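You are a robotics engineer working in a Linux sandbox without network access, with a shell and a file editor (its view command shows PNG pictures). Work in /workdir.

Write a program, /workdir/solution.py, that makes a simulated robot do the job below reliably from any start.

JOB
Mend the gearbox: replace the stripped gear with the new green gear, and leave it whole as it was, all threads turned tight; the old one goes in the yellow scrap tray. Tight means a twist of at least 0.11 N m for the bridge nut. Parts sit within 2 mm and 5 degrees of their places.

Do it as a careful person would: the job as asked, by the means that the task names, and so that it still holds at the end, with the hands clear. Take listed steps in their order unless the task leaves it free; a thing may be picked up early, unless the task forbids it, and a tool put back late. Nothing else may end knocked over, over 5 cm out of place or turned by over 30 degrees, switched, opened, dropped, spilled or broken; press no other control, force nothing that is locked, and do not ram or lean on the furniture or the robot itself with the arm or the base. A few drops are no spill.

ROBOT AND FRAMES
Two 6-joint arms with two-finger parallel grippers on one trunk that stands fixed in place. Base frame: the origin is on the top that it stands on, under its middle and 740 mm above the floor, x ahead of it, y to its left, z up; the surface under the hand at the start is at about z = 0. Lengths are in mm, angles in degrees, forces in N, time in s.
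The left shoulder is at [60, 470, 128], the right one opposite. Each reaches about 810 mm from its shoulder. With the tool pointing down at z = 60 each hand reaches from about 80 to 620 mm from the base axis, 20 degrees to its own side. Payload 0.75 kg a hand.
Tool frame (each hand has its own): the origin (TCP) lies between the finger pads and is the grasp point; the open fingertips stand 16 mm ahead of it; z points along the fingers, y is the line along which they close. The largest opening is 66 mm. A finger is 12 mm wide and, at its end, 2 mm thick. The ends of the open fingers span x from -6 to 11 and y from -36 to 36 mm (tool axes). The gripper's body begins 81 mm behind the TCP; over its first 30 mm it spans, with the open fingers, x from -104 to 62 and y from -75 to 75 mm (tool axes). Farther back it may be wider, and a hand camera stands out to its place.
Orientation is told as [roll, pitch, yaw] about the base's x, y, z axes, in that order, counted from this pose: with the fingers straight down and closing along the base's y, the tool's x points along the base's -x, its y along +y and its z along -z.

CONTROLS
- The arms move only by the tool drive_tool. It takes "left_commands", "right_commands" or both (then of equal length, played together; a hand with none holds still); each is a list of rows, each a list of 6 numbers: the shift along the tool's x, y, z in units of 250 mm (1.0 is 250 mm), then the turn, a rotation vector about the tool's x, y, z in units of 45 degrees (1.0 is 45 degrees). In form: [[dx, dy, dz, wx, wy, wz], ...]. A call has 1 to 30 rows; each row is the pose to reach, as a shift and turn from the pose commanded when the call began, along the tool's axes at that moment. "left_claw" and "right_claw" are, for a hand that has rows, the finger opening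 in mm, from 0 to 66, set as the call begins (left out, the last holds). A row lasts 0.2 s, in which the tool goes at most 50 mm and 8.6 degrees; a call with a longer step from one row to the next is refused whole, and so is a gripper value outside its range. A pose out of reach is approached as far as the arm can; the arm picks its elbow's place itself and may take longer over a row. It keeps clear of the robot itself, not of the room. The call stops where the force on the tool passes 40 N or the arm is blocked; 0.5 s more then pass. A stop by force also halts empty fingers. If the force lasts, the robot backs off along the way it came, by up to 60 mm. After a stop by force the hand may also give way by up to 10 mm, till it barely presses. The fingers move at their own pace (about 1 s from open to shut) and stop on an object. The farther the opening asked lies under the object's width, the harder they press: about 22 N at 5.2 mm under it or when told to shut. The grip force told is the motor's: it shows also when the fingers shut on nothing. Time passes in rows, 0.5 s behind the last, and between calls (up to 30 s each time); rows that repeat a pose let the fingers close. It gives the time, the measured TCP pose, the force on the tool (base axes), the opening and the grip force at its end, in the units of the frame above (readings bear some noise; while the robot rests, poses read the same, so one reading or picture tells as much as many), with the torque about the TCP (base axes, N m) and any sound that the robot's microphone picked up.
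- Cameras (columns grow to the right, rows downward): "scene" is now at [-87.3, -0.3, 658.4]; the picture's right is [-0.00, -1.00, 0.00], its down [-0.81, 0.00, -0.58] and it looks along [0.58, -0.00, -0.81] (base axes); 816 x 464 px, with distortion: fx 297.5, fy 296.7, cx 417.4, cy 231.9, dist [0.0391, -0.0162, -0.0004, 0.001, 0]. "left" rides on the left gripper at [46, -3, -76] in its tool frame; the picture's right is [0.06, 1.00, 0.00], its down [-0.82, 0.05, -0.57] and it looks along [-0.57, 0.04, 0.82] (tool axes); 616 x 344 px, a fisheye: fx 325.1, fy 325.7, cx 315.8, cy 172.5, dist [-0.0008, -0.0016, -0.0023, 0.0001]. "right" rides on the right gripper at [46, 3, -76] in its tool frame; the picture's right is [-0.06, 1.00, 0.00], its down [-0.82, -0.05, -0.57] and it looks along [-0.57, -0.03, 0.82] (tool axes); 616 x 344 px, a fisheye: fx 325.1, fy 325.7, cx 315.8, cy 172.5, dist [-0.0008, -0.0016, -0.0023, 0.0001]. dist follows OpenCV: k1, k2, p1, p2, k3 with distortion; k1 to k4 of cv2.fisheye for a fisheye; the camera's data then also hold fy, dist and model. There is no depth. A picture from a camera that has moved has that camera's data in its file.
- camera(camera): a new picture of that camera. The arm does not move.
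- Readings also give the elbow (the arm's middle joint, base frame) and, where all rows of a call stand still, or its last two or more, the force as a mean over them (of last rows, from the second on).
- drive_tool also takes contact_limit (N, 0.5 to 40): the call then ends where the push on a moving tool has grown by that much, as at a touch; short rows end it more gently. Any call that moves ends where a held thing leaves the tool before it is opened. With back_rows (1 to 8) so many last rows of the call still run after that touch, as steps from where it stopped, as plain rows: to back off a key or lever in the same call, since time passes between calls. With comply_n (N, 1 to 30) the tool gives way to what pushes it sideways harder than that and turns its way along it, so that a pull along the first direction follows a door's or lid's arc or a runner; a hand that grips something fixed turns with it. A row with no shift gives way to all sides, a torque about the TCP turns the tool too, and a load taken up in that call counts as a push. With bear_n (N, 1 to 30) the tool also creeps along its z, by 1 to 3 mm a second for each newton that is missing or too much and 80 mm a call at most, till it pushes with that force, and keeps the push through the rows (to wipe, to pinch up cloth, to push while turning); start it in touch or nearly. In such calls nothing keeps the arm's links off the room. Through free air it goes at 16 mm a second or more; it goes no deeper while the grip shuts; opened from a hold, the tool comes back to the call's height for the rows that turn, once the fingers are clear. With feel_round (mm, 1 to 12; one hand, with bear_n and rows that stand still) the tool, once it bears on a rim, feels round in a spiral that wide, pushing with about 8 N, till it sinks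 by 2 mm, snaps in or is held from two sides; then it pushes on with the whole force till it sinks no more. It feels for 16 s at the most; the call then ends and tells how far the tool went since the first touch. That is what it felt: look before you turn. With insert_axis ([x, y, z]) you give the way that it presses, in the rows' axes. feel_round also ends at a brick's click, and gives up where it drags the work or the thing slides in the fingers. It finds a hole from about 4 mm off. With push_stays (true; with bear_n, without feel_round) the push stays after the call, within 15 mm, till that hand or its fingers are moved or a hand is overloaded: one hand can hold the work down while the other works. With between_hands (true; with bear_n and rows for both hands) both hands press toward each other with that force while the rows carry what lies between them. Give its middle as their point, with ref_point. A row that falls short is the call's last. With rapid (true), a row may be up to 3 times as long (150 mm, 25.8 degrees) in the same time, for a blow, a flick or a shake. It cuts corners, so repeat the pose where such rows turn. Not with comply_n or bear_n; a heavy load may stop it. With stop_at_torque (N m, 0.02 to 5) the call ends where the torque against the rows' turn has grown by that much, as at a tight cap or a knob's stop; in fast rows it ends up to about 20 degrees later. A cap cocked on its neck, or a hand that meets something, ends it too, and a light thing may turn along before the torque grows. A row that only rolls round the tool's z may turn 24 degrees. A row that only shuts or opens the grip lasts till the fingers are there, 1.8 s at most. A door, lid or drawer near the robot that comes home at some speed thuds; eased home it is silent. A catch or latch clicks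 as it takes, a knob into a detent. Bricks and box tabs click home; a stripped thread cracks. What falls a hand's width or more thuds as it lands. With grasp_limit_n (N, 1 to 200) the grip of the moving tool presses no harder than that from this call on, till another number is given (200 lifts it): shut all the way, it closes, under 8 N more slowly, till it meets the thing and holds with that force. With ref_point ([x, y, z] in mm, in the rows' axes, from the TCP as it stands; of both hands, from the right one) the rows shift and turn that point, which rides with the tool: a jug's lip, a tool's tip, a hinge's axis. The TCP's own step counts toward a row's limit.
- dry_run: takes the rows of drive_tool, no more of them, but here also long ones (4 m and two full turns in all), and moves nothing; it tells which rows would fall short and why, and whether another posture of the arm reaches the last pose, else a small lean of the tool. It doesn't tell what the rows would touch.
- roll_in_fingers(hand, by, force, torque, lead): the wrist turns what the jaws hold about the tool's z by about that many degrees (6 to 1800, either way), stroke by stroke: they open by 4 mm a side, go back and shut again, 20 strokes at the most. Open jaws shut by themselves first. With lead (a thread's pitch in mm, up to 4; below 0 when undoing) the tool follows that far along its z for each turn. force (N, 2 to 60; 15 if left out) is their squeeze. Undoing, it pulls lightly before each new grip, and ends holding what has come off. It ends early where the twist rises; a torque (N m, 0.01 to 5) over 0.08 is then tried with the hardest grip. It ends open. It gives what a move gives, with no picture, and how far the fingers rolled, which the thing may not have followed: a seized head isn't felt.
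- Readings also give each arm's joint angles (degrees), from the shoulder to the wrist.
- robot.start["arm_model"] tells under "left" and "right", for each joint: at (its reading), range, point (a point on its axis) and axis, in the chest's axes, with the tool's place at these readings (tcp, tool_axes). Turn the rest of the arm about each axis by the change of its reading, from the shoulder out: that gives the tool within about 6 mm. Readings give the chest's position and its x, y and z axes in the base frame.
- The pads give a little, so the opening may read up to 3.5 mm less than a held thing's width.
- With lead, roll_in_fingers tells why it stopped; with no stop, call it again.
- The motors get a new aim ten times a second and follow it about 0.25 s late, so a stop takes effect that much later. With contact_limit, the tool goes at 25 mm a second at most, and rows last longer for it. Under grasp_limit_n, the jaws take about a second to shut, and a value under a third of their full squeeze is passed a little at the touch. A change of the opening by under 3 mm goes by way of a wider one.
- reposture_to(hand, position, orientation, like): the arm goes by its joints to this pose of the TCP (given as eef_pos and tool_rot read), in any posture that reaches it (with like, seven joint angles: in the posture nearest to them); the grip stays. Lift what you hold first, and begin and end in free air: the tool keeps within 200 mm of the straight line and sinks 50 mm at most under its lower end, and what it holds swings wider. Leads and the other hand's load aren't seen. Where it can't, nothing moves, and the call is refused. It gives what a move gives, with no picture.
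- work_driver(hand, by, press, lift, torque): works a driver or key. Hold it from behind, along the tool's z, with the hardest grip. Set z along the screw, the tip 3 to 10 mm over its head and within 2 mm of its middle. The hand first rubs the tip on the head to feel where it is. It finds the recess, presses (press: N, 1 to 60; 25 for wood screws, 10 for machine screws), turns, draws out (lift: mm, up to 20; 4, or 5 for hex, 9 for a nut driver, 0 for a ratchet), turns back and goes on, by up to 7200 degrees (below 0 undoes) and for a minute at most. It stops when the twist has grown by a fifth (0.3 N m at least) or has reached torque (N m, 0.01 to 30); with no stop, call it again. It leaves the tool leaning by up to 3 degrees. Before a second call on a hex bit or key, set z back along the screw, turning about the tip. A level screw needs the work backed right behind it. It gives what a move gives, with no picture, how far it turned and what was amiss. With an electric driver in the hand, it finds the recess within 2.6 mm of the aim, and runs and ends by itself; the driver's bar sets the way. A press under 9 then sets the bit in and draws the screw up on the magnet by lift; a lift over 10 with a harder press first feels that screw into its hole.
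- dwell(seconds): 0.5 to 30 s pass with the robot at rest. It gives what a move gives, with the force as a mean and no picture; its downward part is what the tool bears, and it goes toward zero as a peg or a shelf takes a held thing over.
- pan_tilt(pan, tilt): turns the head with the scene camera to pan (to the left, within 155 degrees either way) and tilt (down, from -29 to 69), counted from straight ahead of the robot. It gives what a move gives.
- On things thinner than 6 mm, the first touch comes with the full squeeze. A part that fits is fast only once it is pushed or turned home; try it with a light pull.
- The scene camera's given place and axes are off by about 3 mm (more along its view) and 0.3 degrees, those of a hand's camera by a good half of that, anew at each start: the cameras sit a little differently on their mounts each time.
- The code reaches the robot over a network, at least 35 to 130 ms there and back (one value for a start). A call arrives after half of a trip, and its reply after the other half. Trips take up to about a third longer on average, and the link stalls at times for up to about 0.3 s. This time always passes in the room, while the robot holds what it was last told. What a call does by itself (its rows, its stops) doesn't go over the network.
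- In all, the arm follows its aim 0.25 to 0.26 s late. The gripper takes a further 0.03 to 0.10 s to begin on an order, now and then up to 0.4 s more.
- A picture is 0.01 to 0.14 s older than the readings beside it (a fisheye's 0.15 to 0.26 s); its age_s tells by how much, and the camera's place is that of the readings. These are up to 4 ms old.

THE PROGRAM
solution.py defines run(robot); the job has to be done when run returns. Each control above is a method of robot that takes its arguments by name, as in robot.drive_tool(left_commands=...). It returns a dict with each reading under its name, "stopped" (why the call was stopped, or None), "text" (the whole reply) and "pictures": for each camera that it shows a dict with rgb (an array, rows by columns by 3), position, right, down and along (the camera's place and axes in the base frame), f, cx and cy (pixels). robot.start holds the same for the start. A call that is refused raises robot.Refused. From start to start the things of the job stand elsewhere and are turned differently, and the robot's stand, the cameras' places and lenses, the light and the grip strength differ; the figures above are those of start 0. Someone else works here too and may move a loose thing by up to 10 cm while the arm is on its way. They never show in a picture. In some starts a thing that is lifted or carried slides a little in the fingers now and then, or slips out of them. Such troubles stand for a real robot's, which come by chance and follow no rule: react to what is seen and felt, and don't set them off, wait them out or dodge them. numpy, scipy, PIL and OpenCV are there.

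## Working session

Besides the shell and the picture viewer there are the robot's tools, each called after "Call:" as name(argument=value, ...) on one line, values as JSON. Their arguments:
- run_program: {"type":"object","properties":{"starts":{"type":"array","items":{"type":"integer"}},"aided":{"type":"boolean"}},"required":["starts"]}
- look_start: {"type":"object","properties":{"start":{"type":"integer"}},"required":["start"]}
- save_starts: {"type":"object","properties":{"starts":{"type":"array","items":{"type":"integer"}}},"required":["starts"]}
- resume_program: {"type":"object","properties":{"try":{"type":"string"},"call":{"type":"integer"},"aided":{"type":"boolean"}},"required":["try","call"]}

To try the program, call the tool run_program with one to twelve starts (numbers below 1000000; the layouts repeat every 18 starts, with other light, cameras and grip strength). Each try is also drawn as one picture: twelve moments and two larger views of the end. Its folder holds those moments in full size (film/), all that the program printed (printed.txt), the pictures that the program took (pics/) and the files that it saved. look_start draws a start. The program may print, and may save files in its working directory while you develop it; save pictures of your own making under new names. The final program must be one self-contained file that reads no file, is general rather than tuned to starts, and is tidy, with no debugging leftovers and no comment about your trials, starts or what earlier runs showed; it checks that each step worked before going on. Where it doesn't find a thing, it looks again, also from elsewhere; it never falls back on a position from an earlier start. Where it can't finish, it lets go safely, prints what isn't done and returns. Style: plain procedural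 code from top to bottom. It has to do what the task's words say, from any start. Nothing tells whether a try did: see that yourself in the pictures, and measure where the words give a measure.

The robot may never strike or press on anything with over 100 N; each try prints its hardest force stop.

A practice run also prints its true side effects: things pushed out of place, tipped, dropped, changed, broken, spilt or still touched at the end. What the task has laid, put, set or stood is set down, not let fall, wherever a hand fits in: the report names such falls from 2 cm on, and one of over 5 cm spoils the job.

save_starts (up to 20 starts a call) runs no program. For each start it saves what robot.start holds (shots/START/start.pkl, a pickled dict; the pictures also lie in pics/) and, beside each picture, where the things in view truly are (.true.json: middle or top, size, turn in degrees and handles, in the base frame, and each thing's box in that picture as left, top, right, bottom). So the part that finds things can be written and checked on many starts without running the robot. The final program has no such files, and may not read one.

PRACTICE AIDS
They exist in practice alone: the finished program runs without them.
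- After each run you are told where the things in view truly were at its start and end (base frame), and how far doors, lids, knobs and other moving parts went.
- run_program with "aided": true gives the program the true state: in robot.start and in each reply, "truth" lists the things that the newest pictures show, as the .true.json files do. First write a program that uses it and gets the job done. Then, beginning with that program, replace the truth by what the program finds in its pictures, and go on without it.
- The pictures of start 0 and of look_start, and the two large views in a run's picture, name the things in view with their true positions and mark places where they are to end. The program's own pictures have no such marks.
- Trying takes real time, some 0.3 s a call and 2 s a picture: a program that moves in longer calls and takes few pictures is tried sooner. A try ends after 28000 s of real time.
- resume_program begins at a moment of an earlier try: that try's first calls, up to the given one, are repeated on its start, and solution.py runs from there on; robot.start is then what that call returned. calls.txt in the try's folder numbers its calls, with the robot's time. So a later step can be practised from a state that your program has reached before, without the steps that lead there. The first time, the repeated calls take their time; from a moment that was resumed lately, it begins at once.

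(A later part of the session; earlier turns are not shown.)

```bash
cd /workdir && cat src/c_vision.py src/e_look.py
```

```text
# ---------------------------------------------------------------- pictures

MIX = np.array([[1 / 3, 1 / 3, 1 / 3], [1, -1, 0], [.5, .5, -1]], np.float32)
SPREAD = np.array([.55, .16, .22], np.float32)


def tone(rgb):
    """Brightness, red over green and yellow over blue, all on a log scale."""
    return np.log(np.maximum(np.asarray(rgb, np.float32), 0) + 12) @ MIX.T


TONES = tone(list(PALETTE.values()))


def likeness(tones, colour):
    return 1 / (1 + (((tones - TONES[colour]) / SPREAD) ** 2).sum(-1) / 3)


def camera_pose(c):
    return pose(c['position'], from_axes([c['right'], c['down'], c['along']]))


def project(c, P):
    k = c['dist']
    x, y, z = P[..., 0], P[..., 1], P[..., 2]
    if c['model'] == 'fisheye':
        r = np.hypot(x, y) + 1e-9
        a = np.arctan2(r, z)
        q = np.minimum(a, 1.4) ** 2
        s = a * (1 + q * (k[0] + q * (k[1] + q * (k[2] + q * k[3])))) / r
        x, y = x * s, y * s
    else:
        x, y = x / np.maximum(z, 1e-3), y / np.maximum(z, 1e-3)
        q = np.minimum(x * x + y * y, 3.)
        s = 1 + q * (k[0] + q * (k[1] + q * k[4]))
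        x, y = x * s + 2 * k[2] * x * y + k[3] * (q + 2 * x * x), y * s + k[2] * (q + 2 * y * y) + 2 * k[3] * x * y
    return np.stack([c['cx'] + c['f'] * x, c['cy'] + c['fy'] * y], -1)


def rays(c, uv):
    m = (uv - [c['cx'], c['cy']]) / [c['f'], c['fy']]
    for _ in range(5):
        a = norm(m, axis=-1, keepdims=True) + 1e-9
        d = np.c_[m / a * np.sin(a), np.cos(a)] if c['model'] == 'fisheye' else np.c_[m, np.ones(len(m))]
        m = m + (uv - project(c, d)) / [c['f'], c['fy']]
    return d / norm(d, axis=-1, keepdims=True)


def sample(image, uv):
    u, v = np.moveaxis(uv, -1, 0).astype(np.float32)
    return cv2.remap(image, u, v, cv2.INTER_CUBIC, borderMode=cv2.BORDER_REPLICATE)


def in_view(c, uv):
    h, w = c['hidden'].shape
    u, v = np.moveaxis(uv, -1, 0)
    inside = (u > 4) & (u < w - 5) & (v > 4) & (v < h - 5)
    return inside & ~c['hidden'][v.clip(0, h - 1).astype(int), u.clip(0, w - 1).astype(int)]


def develop(c, gain=1.):
    c['soft'] = cv2.GaussianBlur(c['rgb'].astype(np.float32), (0, 0), .7) * np.float32(gain)
    c['tone'] = tone(c['soft'])
    c['maps'] = {}
    c.setdefault('hidden', np.zeros(c['rgb'].shape[:2], bool))


def board_gain(c, things, gain):
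    """The gains that give the lit part of the board its known colour; the given ones if little of the board shows."""
    h, w = c['hidden'].shape
    uv = np.mgrid[8:w:16, 8:h:16].reshape(2, -1).T
    uv = uv[in_view(c, uv)]
    uv = uv[cast(things, rays(c, uv))[1] == COLOURS.index('board')]
    if len(uv) < 30:
        return gain
    rgb = c['rgb'][uv[:, 1], uv[:, 0]].astype(float)
    return np.array(PALETTE['board']) / np.median(rgb[rgb.sum(1) >= np.median(rgb.sum(1))], axis=0).clip(20)


def finger_mask(c, mount, width):
    mask = np.zeros(c['rgb'].shape[:2], np.uint8)
    rim = np.vstack([[[25, 150, -47], [25, 15, -47], [21, 26, -42]], FINGER[1:], [[-29, 8, -58], [-29, 150, -58]]])
    rim = np.vstack([np.linspace(a, b, 8) for a, b in zip(rim, np.roll(rim, -1, 0))])
    for side in (1, -1):
        uv = project(c, apply(inv(mount), (rim + [0, width / 2, 0]) * [1, side, 1]))
        cv2.fillPoly(mask, [np.rint(uv).astype(np.int32)], 1)
    return cv2.dilate(mask, np.ones((9, 9))) > 0


def cast(things, D):
    """Depth, colour and prism number of what each ray meets. Things are (shape, pose in the camera's frame)."""
    depth, colour, owner = np.full(len(D), 1e9), np.full(len(D), -1), np.full(len(D), -1)
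    number = -1
    for shape, M in things:
        o, d = inv(M)[:3, 3], D @ M[:3, :3]
        dz = np.where(np.abs(d[:, 2]) < 1e-6, 1e-6, d[:, 2])
        for p in shape:
            number += 1
            t = (p.z - o[2]) / dz[:, None]
            enter, leave = np.maximum(t.min(1), 0), t.max(1)
            A, B = o[:2] + d[:, :2] * enter[:, None], o[:2] + d[:, :2] * leave[:, None]
            i = np.flatnonzero((leave > 0) & (enter < depth)
                               & (np.minimum(A, B) < p.hi).all(1) & (np.maximum(A, B) > p.lo).all(1))
            w, across = p.corner - o[:2], cross(d[i, None, :2], p.ahead) + 1e-12
            t, s = cross(w, p.ahead) / across, cross(w, d[i, None, :2]) / across
            met = (s >= 0) & (s < 1) & (t > enter[i, None])
            hit = np.where(met.sum(1) % 2 == 1, enter[i], np.where(met, t, 1e9).min(1))
            ok = (hit <= leave[i]) & (hit < depth[i])
            depth[i[ok]], colour[i[ok]], owner[i[ok]] = hit[ok], p.colour, number
    return depth, colour, owner


def outline(shape, M, step=2.):
    """Points on the rims and upright contours of a shape, with their directions and prism numbers."""
    o = inv(M)[:2, 3]
    rows = []
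    for number, p in enumerate(shape):
        if p.sharp:
            xy, direction = rim_points(p, step)
            rows += [np.c_[xy, np.full(len(xy), z), direction, np.tile([0, number], (len(xy), 1))]
                     for z in p.z[int(p.z[1] - p.z[0] < 1):]]
            xy = p.corner[cross(p.corner - o, p.ahead) * cross(p.corner - o, p.behind) < 0]
            rows += [np.c_[xy, np.tile([z, 0, 0, 1, number], (len(xy), 1))]
                     for z in np.arange(p.z[0] + 1, p.z[1], step)]
    rows = np.vstack(rows)
    return rows[:, :3], rows[:, 3:6], rows[:, 6]


def drawn(c, M, P, D):
    """Where edge points fall in the picture, and the edges' normals there."""
    uv = project(c, apply(M, P))
    t = project(c, apply(M, P + .1 * D)) - uv
    return uv, np.c_[-t[:, 1], t[:, 0]] / (norm(t, axis=1, keepdims=True) + 1e-9)


def visible(c, shape, M, others):
    """The edge points that should show between two known colours, with their directions and those colours."""
    P, D, number = outline(shape, M)
    uv, n = drawn(c, M, P, D)
    ok = in_view(c, uv) & (apply(M, P)[:, 2] > 10)
    P, D, number, uv, n = P[ok], D[ok], number[ok], uv[ok], n[ok]
    beside = (uv + np.array([-2.5, -.3, .3, 2.5])[:, None, None] * n).reshape(-1, 2)
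    depth, colour, owner = (a.reshape(4, -1) for a in cast([(shape, M)] + others, rays(c, beside)))
    own = ((owner[1:3] == number) & (np.abs(depth[1:3] - norm(apply(M, P), axis=1)) < 3)).any(0)
    ok = own & (colour[1] != colour[2]) & (colour[0] == colour[1]) & (colour[2] == colour[3]) & (colour.min(0) >= 0)
    return P[ok], D[ok], colour[1, ok], colour[2, ok]


def halfway(profiles, j):
    """Where, in half pixels from j, each profile is halfway through its step."""
    window = profiles[np.arange(len(j))[:, None], j[:, None] + np.arange(-4, 5)]
    step = window[:, -1:] - window[:, :1]
    done = ((window - window[:, :1]) * step).sum(-1) / ((step * step).sum(-1) + 1e-6)
    return 4.5 - done.clip(0, 1).sum(1)


def find_edges(c, uv, n, A, B, reach):
    """Along each normal, the offset of the best step from colour A to colour B, and how much it counts."""
    s = np.arange(-reach - 3, reach + 3.1, .5)
    rgb = sample(c['soft'], uv[:, None] + s[:, None] * n[:, None])
    t = tone(rgb)
    way = (TONES[B] - TONES[A]) / SPREAD ** 2
    way /= norm(way * SPREAD, axis=1, keepdims=True)
    g = ((t[:, 2:] - t[:, :-2]) * way[:, None]).sum(-1)[:, 4:-4]
    peak = (g[:, 1:-1] >= g[:, :-2]) & (g[:, 1:-1] > g[:, 2:])
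    score = peak * g[:, 1:-1].clip(0, .6) * likeness(t[:, 2:-10], A[:, None]) * likeness(t[:, 10:-2], B[:, None])
    score /= 1 + (s[6:-6] / reach) ** 2
    j, best = score.argmax(1) + 6, score.max(1)
    return s[j] + halfway(rgb, j) / 2, (best / .12).clip(0, 1) * (best > .02)


def nudged(M, x, pivot):
    R = turn(x[3:])
    return M @ pose(pivot + x[:3] - R @ pivot, R)


def align(c, M, M0, P, uv, n, offset, weight, reach, slack, pivot):
    """Move M so that its edge points meet the found edges, staying within about slack of M0."""
    D = inv(M0) @ M
    moved = np.r_[apply(D, pivot) - pivot, rotvec(D[:3, :3])]
    J = np.stack([((project(c, apply(nudged(M, e, pivot), P)) - uv) * n).sum(1) * 100 for e in np.eye(6) / 100], 1)
    hold, x = 1 / np.array(slack, float) ** 2, np.zeros(6)
    for scale in reach * np.array([1, .6, .4, .3, .25]):
        w = weight / (1 + ((offset - J @ x) / scale) ** 2) ** 2 / 4
        x = np.linalg.solve(J.T @ (w[:, None] * J) + np.diag(hold), J.T @ (w * offset) - hold * moved)
    return nudged(M, x, pivot), (np.abs(offset - J @ x) < 1) & (weight > 0)


def slide(c, shape, M, others, reach):
    """Slide a shape over the picture to where its edges have their colours; gives a score and the pose."""
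    P, D, A, B = visible(c, shape, M, others)
    if len(P) < 10:
        return 0, M
    P, D, A, B = (a[::1 + len(P) // 200] for a in (P, D, A, B))
    uv, n = drawn(c, M, P, D)
    maps = c['maps']
    for colour in set(A) | set(B):
        if colour not in maps:
            maps[colour] = np.pad(likeness(c['tone'], colour) * ~c['hidden'], 90)
    total = 0
    for a, b, ka, kb in zip(np.rint(uv - 2 * n).astype(int) + 90, np.rint(uv + 2 * n).astype(int) + 90, A, B):
        a, b = (np.s_[v - reach:v + reach + 1, u - reach:u + reach + 1] for u, v in (a, b))
        total = total + np.maximum(maps[ka][a] * maps[kb][b] - maps[kb][a] * maps[ka][b], 0)
    total = cv2.GaussianBlur(total / (len(P) + 5), (0, 0), 1)
    v, u = np.unravel_index(total.argmax(), total.shape)
    a, b = rays(c, np.median(uv, 0) + [[0, 0], [u - reach, v - reach]])
    return total.max(), pose(R=turn(np.degrees(np.cross(a, b)))) @ M


def track(c, shape, guesses, others, slack, search=0, pivot=np.zeros(3)):
    """Fit a shape to the picture from the best of the guesses; gives its pose, and the share and count of edges met."""
    M0 = M = guesses[0]
    if search:
        _, M, M0 = max((slide(c, shape, G, others, search) + (G,) for G in guesses), key=lambda found: found[0])
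    for i, reach in enumerate((8, 6, 4, 3, 2)):
        if i % 2 == 0:
            P, D, A, B = visible(c, shape, M, others)
        if len(P) < 10:
            return M0, 0, 0
        uv, n = drawn(c, M, P, D)
        offset, weight = find_edges(c, uv, n, A, B, reach)
        M, met = align(c, M, M0, P, uv, n, offset, weight, reach, slack, pivot)
    return M, met.mean(), met.sum()


def fit_mount(c, mount, width):
    """The hand camera's pose in the tool's frame, from the dark fingers' edges in its picture."""
    P, D = [], []
    spans = np.linspace(.35, .95, 12), np.linspace(.2, .8, 5), np.linspace(.04, .9, 20)
    for side in (1, -1):
        corners = (FINGER + [0, width / 2, 0]) * [1, side, 1]
        for a, b, t in zip(corners, corners[1:], spans):
            P.append(a + t[:, None] * (b - a))
            D.append(np.tile(side * (b - a) / norm(b - a), (len(t), 1)))
    P, D, M = np.vstack(P), np.vstack(D), inv(mount)
    grey = c['soft'].mean(-1)
    for reach in (25, 18, 12, 8, 5, 3, 3):
        uv, n = drawn(c, M, P, D)
        s = np.arange(-reach - 3, reach + 3.1, .5)
        profiles = sample(grey, uv[:, None] + s[:, None] * n[:, None]).clip(0)
        rise = np.log((profiles[:, 2:] + 12) / (profiles[:, :-2] + 12))[:, 5:-5]
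        j = rise.argmax(1) + 6
        M, met = align(c, M, inv(mount), P, uv, n, s[j] + halfway(profiles[..., None], j) / 2, 4. * (rise.max(1) > .12),
                       reach * .6, (1.5, 1.5, 1.5, .1, .1, .1), mount[:3, 3])
    return inv(M) if met.mean() > .6 else mount


def patches(c, eye, colour, z, area):
    """The patches of a colour in a view from above of the plane at height z, each as an array of its points."""
    step = 2.
    grid = np.mgrid[area[0]:area[1]:step, area[2]:area[3]:step, z:z + 1].transpose(1, 2, 3, 0)[:, :, 0]
    uv = project(c, apply(inv(eye), grid))
    tones = sample(c['tone'], uv)
    alike = np.stack([likeness(tones, k) for k in range(len(COLOURS))])
    mine = alike[COLOURS.index(colour)]
    mask = in_view(c, uv) & (mine > .35) & (mine > .9 * alike.max(0))
    mask = cv2.morphologyEx(mask.astype(np.uint8), cv2.MORPH_OPEN, np.ones((2, 2)), anchor=(0, 0))
    count, labels = cv2.connectedComponents(cv2.dilate(mask, np.ones((5, 5))))
    found = [grid[(labels == k) & (mask > 0)] for k in range(1, count)]
    return [points for points in found if len(points) > 12]


def box_round(points):
    """The middle of the least rectangle round some points, and the turn that takes y to its long side."""
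    middle, (a, b), angle = cv2.minAreaRect(points[:, :2].astype(np.float32))
    return np.array(middle), (angle + (90 if a > b else 0) + 90) % 180 - 90


# ---------------------------------------------------------------- what is where

AROUND = (-220, 184, -420, 420)  # where things may lie, in the gearbox's frame


def gearbox(without=None):
    fitted = [moved(PARTS[name].shape, S.at[name][:3, 3], 'gear' not in name) for name in S.fitted if name != without]
    return sum(fitted, FRAME + FIXTURES)


def things(hand=None, without=None):
    """Shapes and poses of the gearbox, the loose things and the other hand, if it steadies the frame."""
    loose = [(PARTS[name].shape, M) for name, M in S.at.items() if name != without and name not in S.fitted]
    hands = [(STEADYING, facing(OTHER[h])) for h, a in S.arm.items() if a.steadying and h != hand]
    return [(gearbox(without), np.eye(4))] + loose + hands


def facing(hand):
    """The half turn that makes the right hand's way with a thing the left hand's."""
    return pose(R=turn([0, 0, 180 * (hand == 'left')]))


def eye(hand):
    return tool(hand) @ S.arm[hand].mount if hand else S.scene_eye


def in_sight(hand, without=None):
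    """The gearbox, the other things, the board and what the hand holds, in the frame of its camera (or the scene's)."""
    held = S.arm[hand].held if hand else None
    mine = [(HANGING[held], carried(hand))] if held not in (None, without) else []
    return [(shape, inv(eye(hand)) @ M) for shape, M in things(hand, without) + [(BOARD, np.eye(4))] + mine]


def photograph(hand):
    a, c = S.arm[hand], S.robot.camera(camera=hand)['pictures'][hand]
    a.read = camera_pose(c) @ inv(a.told_mount)
    c['hidden'] = finger_mask(c, a.mount, width(hand))
    a.gain = board_gain(c, in_sight(hand), a.gain)
    develop(c, a.gain)
    return c


def sight(hand, c):
    """Correct the arm's readings by where its camera sees the gearbox; tells whether it does."""
    a, (box, *others) = S.arm[hand], in_sight(hand)
    doubt, pivot = min(6, *doubts(a, a.read)) if a.sightings else 12, tool(hand)[:3, 3]
    for doubt in (doubt, doubt + 6):
        slack, fits = np.repeat([doubt, doubt / 3], 3), []
        for yaw in (0, -4, 4) if doubt > 7 else (0,):
            fit = track(c, box[0], [nudged(box[1], np.array([0, 0, 0, 0, 0, yaw]), pivot)], others, slack,
                        int(min(80, 7 * doubt - 8)) if doubt > 2 else 0, pivot)
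            fits.append(track(c, box[0], fit[:1], others, slack, 0, pivot) if doubt > 2 and fit[1] < .7 else fit)
        M, share, count = max(fits, key=lambda f: f[1] * f[2])
        if share > .44 and count > 35:
            a.error = gap(a.read, S.box @ inv(M) @ inv(a.mount))
            a.sightings.append((a.read, a.error))
            return True
    return False


def inspect(hand, c):
    """See how the held part sits in the fingers; it may have slid down in them."""
    a = S.arm[hand]
    others, slack = in_sight(hand, a.held), (1.5, 1.5, 5, 4, 1, 1 if a.held == 'bridge' else 5)
    most = 12
    for slid, search in ((0, 0), (4, 0), (8, 0), (0, 25)):
        guess = inv(a.mount) @ a.grip @ pose((0, 0, -slid))
        M, share, count = track(c, HANGING[a.held], [guess], others, slack, search, a.way.grasp[:3, 3])
        if share > .45 and count > most:
            best, most = a.mount @ M, count * 1.1
    if most > 12:
        a.grip = best


def watch(hand):
    """Look at what the hand holds and at the gearbox, unless the bridge, held or half on, would mislead."""
    a, c = S.arm[hand], photograph(hand)
    if a.held:
        inspect(hand, c)
    if a.held == 'bridge' or 'bridge' in S.fitted and S.at['bridge'][2, 3] > PILLAR_TOP:
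        return
    if not sight(hand, c):
        a.sightings.clear()
        raise Setback('the %s hand does not see the gearbox' % hand)


def get_bearings(hand):
    """Where the hand's error is not known, look at the whole gearbox from well above its end."""
    if not S.arm[hand].sightings:
        travel(hand, facing(hand) @ pose((0, -90, 170), pointing(0, 0, 90)), 66)
        watch(hand)


def pulley_rise(hand, c):
    """How far the pulley, and the white gear with it, stands above its place."""
    guesses = [inv(eye(hand)) @ pose((0, WHITE_Y, PULLEY_SEAT + z)) for z in (0, 4, 8)]
    others = in_sight(hand, 'bridge') + [(PARTS['bridge'].shape[:3], inv(eye(hand)) @ S.at['bridge'])]
    M, share, count = max((track(c, PULLEY, [G], others, (.7, .7, 5, .3, .3, .3)) for G in guesses), key=lambda f: f[2])
    if share < .4:
        raise Setback('the pulley does not show')
    return (eye(hand) @ M)[2, 3] - PULLEY_SEAT


def locate(hand, c, name, guesses, search):
    """Fit a thing to the picture near one of the guesses; tells whether it is there."""
    part = PARTS[name]
    guesses = [inv(eye(hand)) @ spun(M, phase) for M in guesses for phase in part.phases]
    M, share, count = track(c, part.shape, guesses, in_sight(hand, name), (15, 15, 2.5, 1.5, 1.5, 10), search)
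    if share > .45 and count > 14:
        S.at[name] = eye(hand) @ M
        S.lost.discard(name)
        return True
    return False


def candidates(hand, c, name):
    """Poses for a thing on the patches of its colour that no other thing accounts for, the likeliest first."""
    part, z = PARTS[name], BOARD_TOP + PARTS[name].middle
    found = []
    for points in patches(c, eye(hand), part.colour, z, AROUND):
        middle, yaw = box_round(points)
        misfit = abs(np.log(4 * len(points) / part.area))
        if misfit < 1.4 and clearance(np.array([[*middle, BOARD_TOP + 5]]), things(hand, name)) > 0:
            found.append((misfit, pose((*middle, BOARD_TOP), turn([0, 0, yaw])) @ part.lying))
    return [M for _, M in sorted(found, key=lambda f: f[0])[:3]]


def spot(hand, c, name):
    """Find a thing in a hand's picture, where it should be or anywhere else."""
    return (locate(hand, c, name, [S.at[name]], 35)
            or any(locate(hand, c, name, [M], 25) for M in candidates(hand, c, name)))


def on_yellow(hand, c, M):
    """Whether the tray's yellow shows all round a gear that lies at M, but not on it."""
    shades = []
    for radius, z in ((36, 0), (15, 16)):
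        uv = project(c, apply(inv(eye(hand)) @ M, np.insert(ring(radius), 2, z, 1)))
        shades.append(sample(c['tone'], uv[None])[0, in_view(c, uv), 2])
    return all(map(len, shades)) and np.percentile(shades[0], 25) > np.median(shades[1]) + .15


def survey(c):
    """Find the gearbox, by its red bridge, in a picture of the scene, and the tray and the new gear if they show."""
    develop(c)
    camera, shape, best = camera_pose(c), gearbox() + BOARD, (0, None, 1.)
    reds = patches(c, camera, 'red', PILLAR_TOP + 4, (120, 560, -350, 350))
    for patch in sorted(reds, key=len)[-4:]:
        in_line = [p for p in reds if (np.abs(p.mean(0) - patch.mean(0))[:2] < [25, 150]).all()]
        middle, yaw = box_round(np.vstack(in_line))
        guess = inv(camera) @ pose((*middle, 0), turn([0, 0, yaw]))
        gain = board_gain(c, [(shape, guess)], 1.)
        develop(c, gain)
        M, share, count = track(c, shape, [guess], [], (20, 20, 3, .4, .4, 5), 8)
        if share > .5 and share * count > best[0]:
            best = share * count, M, gain
    score, M, S.scene_gain = best
    if score < 60:
        return False
    S.box, S.scene_eye = pose((*(camera @ M)[:2, 3], 0), turn(rotvec((camera @ M)[:3, :3]) * [0, 0, 1])), inv(M)
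    develop(c, S.scene_gain)
    for name in ('tray', 'new gear'):
        found = candidates(None, c, name)
        if found:
            S.at[name] = found[0]
        else:
            lose(name, pose())
    return True


def scene():
    c = S.robot.camera(camera='scene')['pictures']['scene']
    develop(c, S.scene_gain)
    return c


def viewpoint(hand, x, y):
    """A pose from which the hand's camera looks down on a place from well above it."""
    shoulder = apply(inv(S.box), S.arm[hand].points[0])
    yaw = np.degrees(np.arctan2(y - shoulder[1], x - shoulder[0]))
    R = pointing(0, 0, yaw)
    return pose(np.array([x, y, 165]) + 105 * R[:, 0], R)


def search(hand, name):
    """Look for a thing that is not where it was: from above its old place, from the head, then all over the board."""
    x, y = S.at[name][:2, 3]
    rest(OTHER[hand])
    travel(hand, viewpoint(hand, x, y), 66)
    if spot(hand, photograph(hand), name):
        return
    rest(hand)
    places = [M[:2, 3] for M in candidates(None, scene(), name)]
    grid = [(u, v) for u in (-100, 90) for v in (-240, -80, 80, 240)]
    for u, v in places + sorted(grid, key=lambda p: np.hypot(p[0] - x, p[1] - y)):
        h = hand if posture(hand, viewpoint(hand, u, v))[1] else OTHER[hand]
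        rest(OTHER[h])
        travel(h, viewpoint(h, u, v), 66)
        if spot(h, photograph(h), name):
            return rest(OTHER[hand])
    raise Setback('the %s is nowhere to be seen' % name)
```

```bash
cd /workdir && cat dev/hooks.py dev/build.py dev/tn.sh dev/mv.py dev/pick.py; ls dev
```

```text
# ================================================================ DEBUG
import os, pickle, traceback, builtins
np.set_printoptions(precision=1, suppress=True, linewidth=220)
D = SimpleNamespace(calls=0, depth=0, log=None, pics=[], moves=[], truth={})
def note(*a):
    if D.log is None: D.log = open('trace.txt', 'w')
    print('%4d %4.0fs' % (D.calls, S.now.get('time_s', 0) if hasattr(S, 'now') else 0), ' ' * D.depth, *a, file=D.log); D.log.flush()
def short(M): return '%s%s' % (M[:3, 3].round(1) + 0, (rotvec(M[:3, :3]).round(1) + 0))
def rpy(M):
    R = M[:3, :3] @ np.diag([-1., 1, -1]); yaw = np.degrees(np.arctan2(R[1, 0], R[0, 0])); z = -M[:3, 2]
    return '%s tilt%s yaw %.1f' % (M[:3, 3].round(1) + 0, np.degrees(np.arcsin(z[:2])).round(1) + 0, yaw)
class Wrapped:
    def __init__(s, r): s.r = r; s.Refused = r.Refused; s.start = r.start
    def __getattr__(s, n):
        def f(**k):
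            D.calls += 1
            r = getattr(s.r, n)(**k)
            if n == 'camera':
                r['pictures'][k['camera']]['call'] = D.calls
                t = [x for x in r.get('truth', []) if 'size' in x and 'centre' in x]
                for x in t:
                    if x['name'] == 'gearbox frame' and 'box' not in D.truth: D.truth['box'] = np.array(x['centre']) * [1, 1, 0]
                now = [(x['name'], (np.array(x['centre']) - D.truth.get('box', 0)).round().astype(int).tolist(), x['yaw'], x['tilt']) for x in t]
                new = [x for x in now if x not in D.truth.setdefault(x[0], [])[-2 if 'nut' in x[0] else -1:]]
                for x in new: D.truth[x[0]].append(x)
                if new: note('TRUE', '; '.join('%s %s y%.0f t%.0f' % x for x in new))
            elif r.get('stopped') or 'sound' in r.get('text', '') or 'heard' in r.get('text', ''):
                note('REPLY', [l for l in r['text'].split('\n') if not l.startswith(('left', 'right', 'chest', 'head', 'time'))])
            return r
        return f
def state(hand):
    n = S.now; a = S.arm[hand]
    return '%s F%s Mz %.2f w %.1f' % (rpy(tool(hand)), np.array(n[hand + '_ft_force']), n[hand + '_moment'][2], width(hand)) + (' held %s' % short(carried(hand)) if a.held else '')
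def traced(name, after=None, enter=False):
    f = globals()[name]
    def g(*a, **k):
        words = [x if isinstance(x, str) else round(float(x), 1) for x in a if isinstance(x, (str, int, float))]
        if enter: note('>', name, *words)
        D.depth += 1
        try: r = f(*a, **k)
        finally: D.depth -= 1
        if after: note(name, *words, '->', after(r, *a))
        return r
    globals()[name] = g
for n in "steady pick set_down search unscrew take_on_seat look_on_seat twist_pulley feel_in come_over clear_away".split(): traced(n, enter=True)
for n in 'travel settle fingers take let_go lower stroke'.split(): traced(n, lambda r, h, *a: ('' if r is None else str(r)[:5] + ' ') + state(h))
traced('on_yellow', lambda r, *a: r)
traced('pulley_rise', lambda r, *a: '%.1f %s' % (r, D.last))
traced('sight', lambda r, h, c: '%s %s err %s' % (r, D.last, S.arm[h].error + 0))
traced('inspect', lambda r, h, c: '%s off %s' % (D.last, gap(np.eye(4), inv(S.arm[h].grip) @ inv(S.arm[h].way.grasp)) + 0))
traced('locate', lambda r, h, c, n, *a: '%s %s %s' % (r, D.last, short(S.at[n]) if n in S.at else ''))
_move = move
def move(hand, goal, *a, **k):
    A = S.arm[hand]; row = dict(hand=hand, q0=angles(hand), r0=A.read, aim0=A.aim, sag=A.sag.copy(), goal=as_read(hand, goal), touch=k.get('touch'), held=A.held, call=D.calls + 1, t=S.now['time_s'])
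    _move(hand, goal, *a, **k)
    D.moves.append(dict(row, q1=angles(hand), r1=A.read, aim1=A.aim, F=S.now[hand + '_ft_force'], Mo=S.now[hand + '_moment']))
    if k.get('touch'): note('touch', state(hand))
_spin = spin
def spin(hand, angle, *a, **k):
    r = _spin(hand, angle, *a, **k)
    if abs(angle) < 20: note('spin', angle, state(hand))
    return r
_track = track
def track(c, shape, guesses, others, slack, search=0, pivot=np.zeros(3)):
    r = _track(c, shape, guesses, others, slack, search, pivot)
    key = (c.get('call', 0), len(shape), shape[0].colour)
    D.last = (D.last + ' ' if getattr(D, 'key', None) == key else '') + '%.2f/%d' % r[1:]; D.key = key
    D.pics.append(dict(call=c.get('call', 0), c={k: v for k, v in c.items() if k not in ('soft', 'tone', 'maps', 'rgb', 'hidden')}, hidden=np.packbits(c['hidden']), gain=c['soft'].mean((0, 1)) / c['rgb'].mean((0, 1)),
                       shape=shape, guesses=guesses, others=others, slack=slack, search=search, pivot=pivot, result=r))
    return r
def mark(i):
    d = {k: v for k, v in vars(S).items() if k != 'robot'}
    d['now'] = {k: v for k, v in d['now'].items() if k != 'pictures'}
    hear(S.robot.dwell(seconds=.5))
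    pickle.dump((D.calls, d, D.truth), open('mark%d.pkl' % i, 'wb')); note('MARK', i, 'call', D.calls)
def stepped(i, f):
    def g(*name):
        if i < FIRST: return
        if i > LAST: raise SystemExit
        if not getattr(D, 'marked', {}).get(i): mark(i); D.marked = {i: 1}
        note('STEP', i, f.__name__, *name)
        try: return f(*name)
        except Setback as e: note('SETBACK', e); raise
    return g
STEPS = [(w, stepped(i, f), *n) for i, (w, f, *n) in enumerate(STEPS)]
_begin, _run = begin, run
def begin(robot):
    if not RESUME: return _begin(robot)
    D.calls, d, D.truth = pickle.load(open(RESUME, 'rb')); vars(S).update(d); S.robot = robot; hear(robot.start)
def run(robot):
    try: _run(Wrapped(robot))
    except SystemExit: pass
    except Exception: note(traceback.format_exc()); print(traceback.format_exc())
    finally: pickle.dump(D.pics, open('tracks.pkl', 'wb')); pickle.dump((D.moves, S.arm), open('moves.pkl', 'wb'))
    print('time %.0f calls %d' % (S.now['time_s'], D.calls))
"""build.py [clean] | [first last [run folder]]"""
import sys,glob
parts=[open(f).read().rstrip('\n') for f in sorted(glob.glob('/workdir/src/*.py'))]
s='\n\n\n'.join(parts)+'\n'
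a=sys.argv[1:]
if a[:1]!=['clean']:
    first,last=(int(a[0]),int(a[1])) if a else (0,99)
    resume=glob.glob('/workdir/runs/%s*/mark%d.pkl'%(a[2],first))[0] if len(a)>2 else None
    s+='\nFIRST, LAST, RESUME = %d, %d, %r\n'%(first,last,resume)+open('/workdir/dev/hooks.py').read()
    if resume:
        import pickle; print(resume,'call',pickle.load(open(resume,'rb'))[0])
open('/workdir/solution.py','w').write(s); compile(s,'solution.py','exec')
#!/bin/bash
# tn.sh run from to : compact trace
awk -v a=$2 -v b=$3 '$1>=a && $1<=b' /workdir/runs/$1/trace.txt | grep -v -E "^ *[0-9]+ +[0-9]+s +(${X:-settle|fingers|touch.*held|> steady|> bring_near|MARK})" | sed -E 's/ +/ /g; s/\[ /[/g; s/Mz [-0-9.]+ //; s/^ //; s/ [0-9]+s / /; s/ tilt\[[-0-9. ]+\]//; s/(blue|white) gear[^;]*;?//g; s/(output pulley|gearbox frame|cream project board|gearbox leaflet|motor pinion)[^;]*;?//g' | cut -c1-${W:-170}
"""mv.py run from to : the moves"""
import sys,glob,pickle
exec(open('/workdir/src/a_base.py').read())
np.set_printoptions(precision=1, suppress=True, linewidth=220)
d=glob.glob('/workdir/runs/%s*'%sys.argv[1])[0]
M,A=pickle.load(open(d+'/moves.pkl','rb'))
for m in M:
    if int(sys.argv[2])<=m['call']<=int(sys.argv[3]):
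        print(m['call'],m['hand'][0],'way',gap(m['r0'],m['goal'])[:3],'miss',gap(m['goal'],m['r1']),'sag',m['sag'][:3],'F',np.array(m['F']),'q',m['q1'][:3], 'T' if m['touch'] else '')
"""pick.py run:call ... [-c cols -s scale -w width]"""
import sys,argparse
sys.path.insert(0,'/workdir/dev')
from show import *
a=argparse.ArgumentParser(); a.add_argument('what',nargs='+'); a.add_argument('-c',type=int,default=3); a.add_argument('-s',type=float,default=1.5); a.add_argument('-w',type=int,default=340); a=a.parse_args()
ims=[]
for w in a.what:
    run,n=w.split(':'); n=int(n); d,T=load(run); ts=[t for t in T if t['call']==n]; c=pic(d,ts[0]); last={}
    for t in ts: last[(len(t['shape']),t['shape'][0].colour)]=t
    m=overlay(c,[(t['shape'],t['result'][0],t['others']) for t in last.values()],a.s)
    k=max(0,int((m.shape[1]-a.w*a.s)/2)); m=np.ascontiguousarray(m[:,k:m.shape[1]-k]); cv2.putText(m,w[4:]+' '+' '.join('%.2f/%d'%t['result'][1:] for t in last.values()),(4,14),0,.5,(0,255,255)); ims.append(m)
sheet(ims,min(a.c,len(ims)))
arm.py
build.py
dbg.py
e3.py
e4.py
e5.py
e6.py
e7.py
faults.py
fol.py
hooks.py
kin.py
lib0.py
mdl.py
mk.sh
mont.py
mv.py
ov.py
pick.py
plt.py
show.py
t1.py
t10.py
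t11.py
t12.py
t13.py
t14.py
t15.py
t16.py
t17.py
t18.py
t2.py
t3.py
t4.py
t5.py
t6.py
t7.py
t8.py
t9.py
tn.sh
tr.sh
trk.py
vis0.py
```

```bash
cd /workdir && for r in 027_start9 027_start6; do echo "== $r"; a=$(grep "STEP 6" runs/$r/trace.txt | head -1 | awk '{print $1}'); b=$(grep "STEP 7" runs/$r/trace.txt | head -1 | awk '{print $1}'); X="settle|fingers|touch|> steady|> bring_near|MARK|travel|> come_over|> feel_in|> take_on|sight|take |let_go" W=150 dev/tn.sh $r $a $b; done
```

```text
== 027_start9
302 STEP 6 fit_bridge bridge
302 > pick right bridge
305 locate right bridge 35.0 -> True 0.76/112 [88.7 -19.6 36.2][-9.9 0.1 0.5]
307 locate right bridge 15.0 -> True 0.72/103 [89.3 -19.8 36.2][-9.9 0. 0.2]
313 locate right bridge 8.0 -> True 0.71/84 [89.4 -20.4 36.3][-10.1 -0.5 0. ]
318 TRUE  bearing bridge [90, -17, 63] y-90 t11; 
318 inspect right -> 0.71/78 0.73/80 0.70/77 0.69/76 off [0. -0.5 0.4 0.1 0.1 -0.1]
322 TRUE  bearing bridge [1, -2, 139] y-90 t0; 
322 inspect right -> 0.74/74 0.74/74 0.73/73 0.74/75 off [0.2 -0.5 1.5 1. 0.1 -0.3]
325 TRUE  bearing bridge [1, 0, 132] y-90 t1; 
325 inspect right -> 0.74/73 0.74/74 0.73/72 0.74/73 off [0.3 -0.5 1.6 1.1 0.2 -0.3]
331 lower right 101.0 0.0 0.0 0.0 -> 102.2 [0.3 -12. 117. ] yaw -90.0 F[0. 1. 1.3] w 25.3 held [0. 1. 102.3][-0.1 0.1 0.4]
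333 TRUE  bearing bridge [1, 0, 107] y-90 t1; 
333 inspect right -> 0.83/72 0.81/69 0.74/63 0.82/71 off [0.4 -1. -0.9 -0.3 0.3 -0.4]
338 lower right 86.0 0.0 0.0 0.0 -> 95.82 [0.7 -11.3 108.2] yaw -90.4 F[-0.8 -2.2 12.5] w 25.3 held [0.5 2.1 95.8][0.7 -0.3 0. ]
341 lower right 86.0 0.0 1.6 0.0 -> 95.82 [0.9 -11.1 108.2] yaw -90.3 F[-2.3 -4.7 13.8] w 25.3 held [0.6 2.3 95.8][0.7 -0.2 0.1]
346 lower right 86.0 0.0 -1.6 0.0 -> 90.82 [1.2 -13.3 103.2] yaw -90.6 F[0. 1.5 4.3] w 25.3 held [1. 0.1 90.8][0.7 -0.3 -0.2]
347 lower right 75.0 0.0 -1.6 0.0 -> 89.09 [1.2 -12.9 101.4] yaw -90.6 F[-1.7 -1.8 11.9] w 25.3 held [1.1 0.5 89.1][1. -0.5 -0.3]
352 TRUE green gear [1, -7, 66] y-163 t0;  bearing bridge [2, -1, 95] y-91 t5;  stripped gear [-88, 41, 30] y-104 t0
352 pulley_rise right -> 0.6 0.69/24 0.78/28 0.92/33
368 TRUE green gear [0, -7, 66] y-163 t0;  bearing bridge [0, 0, 105] y-90 t4; 
368 inspect right -> 0.82/86 0.79/83 0.70/75 0.82/86 off [-0.2 -0.6 0.1 -3.9 0. 0.8]
373 lower right 86.0 -0.6 0.0 0.8 -> 89.57 [0. -10.8 103.8] yaw -88.9 F[-0.7 2.1 3.1] w 25.5 held [0. 1.2 89.6][0.3 -0.1 0.3]
374 lower right 75.0 -0.6 0.0 0.8 -> 88.85 [-0.1 -10.4 103. ] yaw -88.8 F[-3.7 -3.1 14.3] w 25.5 held [-0.1 1.7 88.9][0.7 -0.3 0.4]
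379 TRUE green gear [1, -7, 66] y-161 t0;  bearing bridge [0, 0, 88] y-90 t0; 
379 pulley_rise right -> 0.2 1.00/35 1.00/35 1.00/35
394 TRUE  bearing bridge [1, 1, 97] y-90 t0; 
394 inspect right -> 0.74/81 0.75/82 0.69/77 0.74/81 off [0.8 -0.3 6.8 -0.1 0.1 -0.4]
400 lower right 86.0 0.6 0.0 -0.8 -> 92.90 [1.4 -11.7 113.1] yaw -91.3 F[-1.2 -1.3 6.8] w 24.8 held [0.9 1. 92.9][0.4 -0.1 -0.9]
401 lower right 83.9 0.6 0.0 -0.8 -> 90.12 [1.5 -12.1 110.3] yaw -91.4 F[-2.9 -4.3 7.6] w 24.8 held [1. 0.6 90.1][0.5 -0.1 -1. ]
402 lower right 75.0 0.6 0.0 -0.8 -> 88.52 [1.6 -12.1 108.7] yaw -91.4 F[-1.7 -4. 13. ] w 24.8 held [1.1 0.6 88.5][0.5 -0.1 -1. ]
407 TRUE  green gear [1, -7, 66] y-160 t0;  bearing bridge [3, 0, 95] y-92 t5; 
407 pulley_rise right -> 0.3 0.63/22 0.63/22 0.69/24
419 TRUE   bearing bridge [1, -1, 104] y-90 t4; 
419 inspect right -> 0.90/95 0.91/96 0.91/96 0.91/96 off [0. -0.5 -0. -4.1 -0.1 0.7]
425 lower right 86.0 -1.2 0.0 1.6 -> 95.65 [-0.4 -11.2 109.8] yaw -87.8 F[-2. -0.7 11.4] w 25.5 held [-0.8 0.7 95.7][0.5 -0.1 1.4]
429 lower right 86.0 -1.2 1.6 1.6 -> 95.61 [-1. -9.4 109.8] yaw -87.6 F[-1.8 -2.7 12.5] w 25.5 held [-1.5 2.4 95.6][0.3 0. 1.7]
433 lower right 86.0 -1.2 -1.6 1.6 -> 95.49 [-0.5 -11.5 109.6] yaw -87.7 F[-2.5 -0.1 10.9] w 25.5 held [-0.9 0.4 95.5][0.7 -0.4 1.5]
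437 lower right 86.0 0.2 0.0 1.6 -> 94.93 [-0.2 -10.8 109.1] yaw -88.0 F[-4.7 -0.8 8.3] w 25.5 held [-0.6 1.1 94.9][0.4 -0.1 1.2]
441 lower right 86.0 -2.6 0.0 1.6 -> 95.43 [-0.9 -10.9 109.6] yaw -87.5 F[-1.2 -0.7 9.1] w 25.5 held [-1.3 1. 95.4][0.4 -0.4 1.7]
445 lower right 86.0 -1.2 3.0 1.6 -> 95.37 [-0.9 -9.2 109.6] yaw -87.8 F[-1.9 -4.7 13.1] w 25.5 held [-1.3 2.6 95.4][0.1 -0.1 1.4]
449 lower right 86.0 -1.2 -3.0 1.6 -> 95.61 [-0.7 -12.3 109.7] yaw -87.8 F[-0.4 2.8 9.2] w 25.5 held [-1.1 -0.3 95.6][0.8 -0.3 1.4]
450 SETBACK the bridge does not go on
450 STEP 6 fit_bridge bridge
454 TRUE  bearing bridge [3, -2, 143] y-91 t1;  
454 inspect right -> 0.72/86 0.72/85 0.70/83 0.72/85 off [0.3 0.1 2.6 -2.2 -0. 0.7]
457 TRUE  bearing bridge [2, 0, 132] y-91 t1; 
457 inspect right -> 0.70/78 0.68/76 0.68/75 0.70/78 off [0.4 0.3 3. -2.1 0. 0.6]
460 lower right 101.0 0.0 0.0 0.0 -> 108.5 [-0.6 -8.6 125.3] yaw -89.1 F[0.1 1.8 7. ] w 25.5 held [-1.1 3.2 108.5][0.8 -0.2 0.2]
461 lower right 99.5 0.0 0.0 0.0 -> 106.9 [-0.2 -7.8 123.7] yaw -88.9 F[-0.1 2.5 5.5] w 25.5 held [-0.7 4. 107. ][1.1 -0.5 0.4]
466 lower right 101.0 0.0 1.7 0.0 -> 102.9 [0.9 -8.7 119.9] yaw -89.2 F[-0.4 -0.4 2.4] w 25.3 held [0.3 2.8 103. ][0.1 -0.1 0.2]
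469 TRUE  bearing bridge [1, 1, 108] y-90 t6; 
469 inspect right -> 0.70/61 0.69/60 0.62/52 0.72/63 off [0.2 0.2 0.1 1.7 0.1 0.4]
473 lower right 86.0 0.0 0.0 0.0 -> 87.11 [0.5 -11.8 100.3] yaw -89.4 F[-1. -1.4 2.6] w 25.3 held [0.2 0.7 87.1][0.2 0. 0.2]
474 lower right 75.0 0.0 0.0 0.0 -> 83.23 [1.2 -11.5 96.4] yaw -89.5 F[-3.3 -4.7 11.1] w 25.3 held [0.9 1. 83.2][0.3 0.1 0.1]
479 TRUE  bearing bridge [1, 0, 88] y-90 t0; 
479 pulley_rise right -> 0.7 0.78/29 0.92/34 0.92/34
480 STEP 7 screw_on right nut
480 > pick right right nut
== 027_start6
301 STEP 6 fit_bridge bridge
301 > pick right bridge
304 locate right bridge 35.0 -> True 0.88/127 [91.2 -39.3 38.4][-10.7 -0.4 -0.2]
307 locate right bridge 15.0 -> True 0.83/118 [91.3 -40.1 38.6][-10.8 -0.6 -0.1]
312 locate right bridge 8.0 -> True 0.82/97 [90.2 -40.2 37.2][-11.2 -1.2 0.1]
316 TRUE  bearing bridge [88, -39, 64] y-90 t11; 
316 inspect right -> 0.89/93 0.87/92 0.87/91 0.90/94 off [-0.1 -0.1 -2. 0.1 0.2 0.1]
320 TRUE  bearing bridge [0, -2, 141] y-90 t1; 
320 inspect right -> 0.80/78 0.80/78 0.74/73 0.80/78 off [-0.3 -0.6 -2.2 -0. 0.2 0.1]
324 TRUE  bearing bridge [0, -1, 129] y-90 t1; 
324 inspect right -> 0.79/79 0.77/76 0.75/75 0.79/79 off [-0.2 -0.8 -2.5 -0.1 0.2 0.1]
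326 lower right 101.0 0.0 0.0 0.0 -> 100.8 [0.2 -12.2 111.8] yaw -89.8 F[0.4 1.5 0.9] w 25.6 held [0.3 0.9 100.8][0.1 0.1 0.2]
328 TRUE  bearing bridge [0, 0, 106] y-90 t1; 
328 inspect right -> 0.92/81 0.90/79 0.87/77 0.90/78 off [-0.2 -0.5 -3.2 -0.5 0.2 0.1]
334 lower right 86.0 0.0 0.0 0.0 -> 88.54 [0. -12.6 98.8] yaw -89.9 F[3.1 4.6 0. ] w 25.6 held [0.1 0.2 88.5][0.3 -0.1 0. ]
335 lower right 75.0 0.0 0.0 0.0 -> 86.99 [0.5 -12.1 97.2] yaw -89.7 F[-3.1 -5. 12.3] w 25.6 held [0.6 0.7 87. ][0.5 -0.3 0.2]
340 TRUE green gear [0, -7, 66] y0 t1;  bearing bridge [1, 0, 92] y-90 t3; 
340 pulley_rise right -> 6.8 0.73/27 0.86/32 0.89/33
340 > twist_pulley right 6.8 6.0
351 spin 6 [0. -41.6 118.7] yaw -84.3 F[0.7 0.9 -0.3] w 28.5
357 TRUE green gear [0, -7, 66] y0 t0;  bearing bridge [1, 0, 88] y-90 t0; 
364 lower right 75.0 0.0 0.0 0.0 -> 86.97 [0.1 -11.6 100.7] yaw -89.9 F[-5. -7.5 17.3] w 25.3 held [0.2 0.7 87. ][0.4 -0.2 -0.1]
369 TRUE  green gear [1, -6, 66] y0 t0; bearing bridge [1, 1, 88] y-90 t0; bridge nut [-88, 142, 24] y83 t0; 
369 pulley_rise right -> -1.3 0.70/26 0.69/25 0.17/6
373 TRUE bridge nut [-85, -139, 24] y87 t0
381 TRUE green gear [0, -7, 66] y-1 t0;  bearing bridge [0, 0, 98] y-90 t0;  
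381 inspect right -> 0.70/77 0.70/77 0.70/78 0.74/80 off [-0.4 -0.5 7.4 1. 0.1 0.3]
389 lower right 86.0 -0.6 0.0 0.8 -> 91.10 [-0.8 -12.4 111.5] yaw -88.9 F[0.3 -1.5 3.9] w 25.3 held [-0.7 0.9 91.1][0.7 -0.1 0.8]
390 lower right 75.0 -0.6 0.0 0.8 -> 87.00 [-0.5 -12.6 107.4] yaw -88.9 F[-1.6 -4.1 10.1] w 25.3 held [-0.4 0.7 87. ][0.7 -0.1 0.8]
395 TRUE green gear [1, -6, 66] y0 t0;  bearing bridge [-1, 0, 95] y-89 t5;  
395 pulley_rise right -> -1.6 0.69/24 0.69/24 0.23/8
412 TRUE green gear [0, -7, 66] y-1 t0;  bearing bridge [1, -1, 104] y-90 t3;  
412 inspect right -> 0.83/87 0.83/87 0.81/85 0.84/88 off [0. -0.6 1.3 -2.3 0.4 0.1]
419 lower right 86.0 0.6 0.0 -0.8 -> 90.58 [1.4 -11.4 105.7] yaw -90.6 F[0.2 -1.1 4.8] w 25.6 held [1.5 1.1 90.6][0.3 -0.4 -0.7]
420 lower right 75.0 0.6 0.0 -0.8 -> 88.52 [1.3 -11.5 103.6] yaw -90.7 F[-2. -3. 12.1] w 25.6 held [1.4 1. 88.5][0.5 -0.5 -0.8]
425 TRUE  green gear [0, -6, 66] y-1 t0;  bearing bridge [2, 0, 95] y-91 t5;  
425 pulley_rise right -> -1.0 0.66/23 0.67/24 0.14/5
439 TRUE   bearing bridge [1, 0, 104] y-90 t4; 
439 inspect right -> 0.76/79 0.76/79 0.70/74 0.76/79 off [-0.3 0. -1.2 -3.2 -0.3 0.4]
445 lower right 86.0 -1.2 0.0 1.6 -> 90.98 [-1.6 -10.4 103.7] yaw -88.0 F[-0.5 -1.3 5. ] w 25.6 held [-1.7 1.3 91. ][0.6 0. 1.5]
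446 lower right 75.0 -1.2 0.0 1.6 -> 88.16 [-1.6 -10.4 100.9] yaw -88.0 F[-2.8 -2. 12.5] w 25.6 held [-1.7 1.3 88.2][0.5 0. 1.5]
451 TRUE   bearing bridge [-2, 0, 95] y-88 t5;  
451 pulley_rise right -> -0.1 0.73/27 0.78/29 0.81/30
462 TRUE  green gear [0, -6, 66] y-2 t0;  bearing bridge [-1, 0, 104] y-89 t4;  
462 inspect right -> 0.77/79 0.74/77 0.72/76 0.77/79 off [-0.8 -0.8 0. -3.9 0.3 0.1]
468 lower right 86.0 1.2 0.0 -1.6 -> 91.03 [1.2 -11. 105.2] yaw -91.8 F[-0.7 1. 3.3] w 25.6 held [2.3 1.2 91. ][0.3 -0.3 -1.9]
469 lower right 75.0 1.2 0.0 -1.6 -> 88.75 [1.4 -11.1 102.9] yaw -91.8 F[-1.8 -1. 12.8] w 25.6 held [2.5 1.2 88.8][0.4 -0.4 -1.9]
474 TRUE  bearing bridge [3, 0, 95] y-92 t5; 
474 pulley_rise right -> -1.2 0.72/26 0.72/26 0.32/12
486 SETBACK the bridge does not come down on its pillars
486 STEP 6 fit_bridge bridge
490 TRUE green gear [0, -7, 66] y-2 t0;  bearing bridge [0, -1, 142] y-91 t4;  
490 inspect right -> 0.76/91 0.78/93 0.73/87 0.75/89 off [-0.1 -0.3 0.8 -3.9 -0.2 0.9]
493 TRUE  bearing bridge [0, 0, 129] y-90 t0; 
493 inspect right -> 0.72/80 0.71/79 0.72/81 0.72/80 off [-0.1 -0.3 0.7 -4. -0.2 0.9]
498 lower right 101.0 0.0 0.0 0.0 -> 110.6 [1.9 -9. 125.5] yaw -88.9 F[0.2 1.6 6.7] w 25.6 held [2. 2.8 110.7][0.6 -0.6 0. ]
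501 lower right 101.0 0.0 1.7 0.0 -> 108.7 [2.7 -7.3 123.5] yaw -89.2 F[1.1 2.2 6.9] w 25.6 held [2.8 4.5 108.7][0.7 -0.4 -0.3]
502 lower right 99.7 0.0 1.7 0.0 -> 107.5 [1.9 -6.2 122.3] yaw -89.0 F[1.9 2.3 9.7] w 25.6 held [2. 5.7 107.5][0.9 -0.4 -0.1]
506 lower right 101.0 1.2 -1.4 0.0 -> 106.5 [3.3 -9.8 121.4] yaw -88.8 F[0.4 0.7 3.9] w 25.6 held [3.5 2. 106.6][0.6 -0.9 0.1]
510 TRUE   bearing bridge [1, 1, 106] y-89 t6; 
510 inspect right -> 0.73/62 0.76/65 0.78/67 0.76/65 off [-0. 0.2 -1.9 -0.8 -0.2 0.5]
515 lower right 86.0 0.0 0.0 0.0 -> 87.05 [0.4 -11.8 98.7] yaw -89.3 F[0. 0.5 4.1] w 25.6 held [0.3 0.2 87.1][0.3 -0.1 0. ]
516 lower right 75.0 0.0 0.0 0.0 -> 84.50 [0.2 -11.9 96.1] yaw -89.3 F[-1.3 -4.3 12.7] w 25.6 held [0.2 0.2 84.5][0.5 -0.4 0. ]
521 TRUE  bearing bridge [1, 1, 88] y-90 t0; 
521 pulley_rise right -> 0.1 0.78/28 0.86/31 0.19/7
522 STEP 7 screw_on right nut
522 > pick right right nut
```

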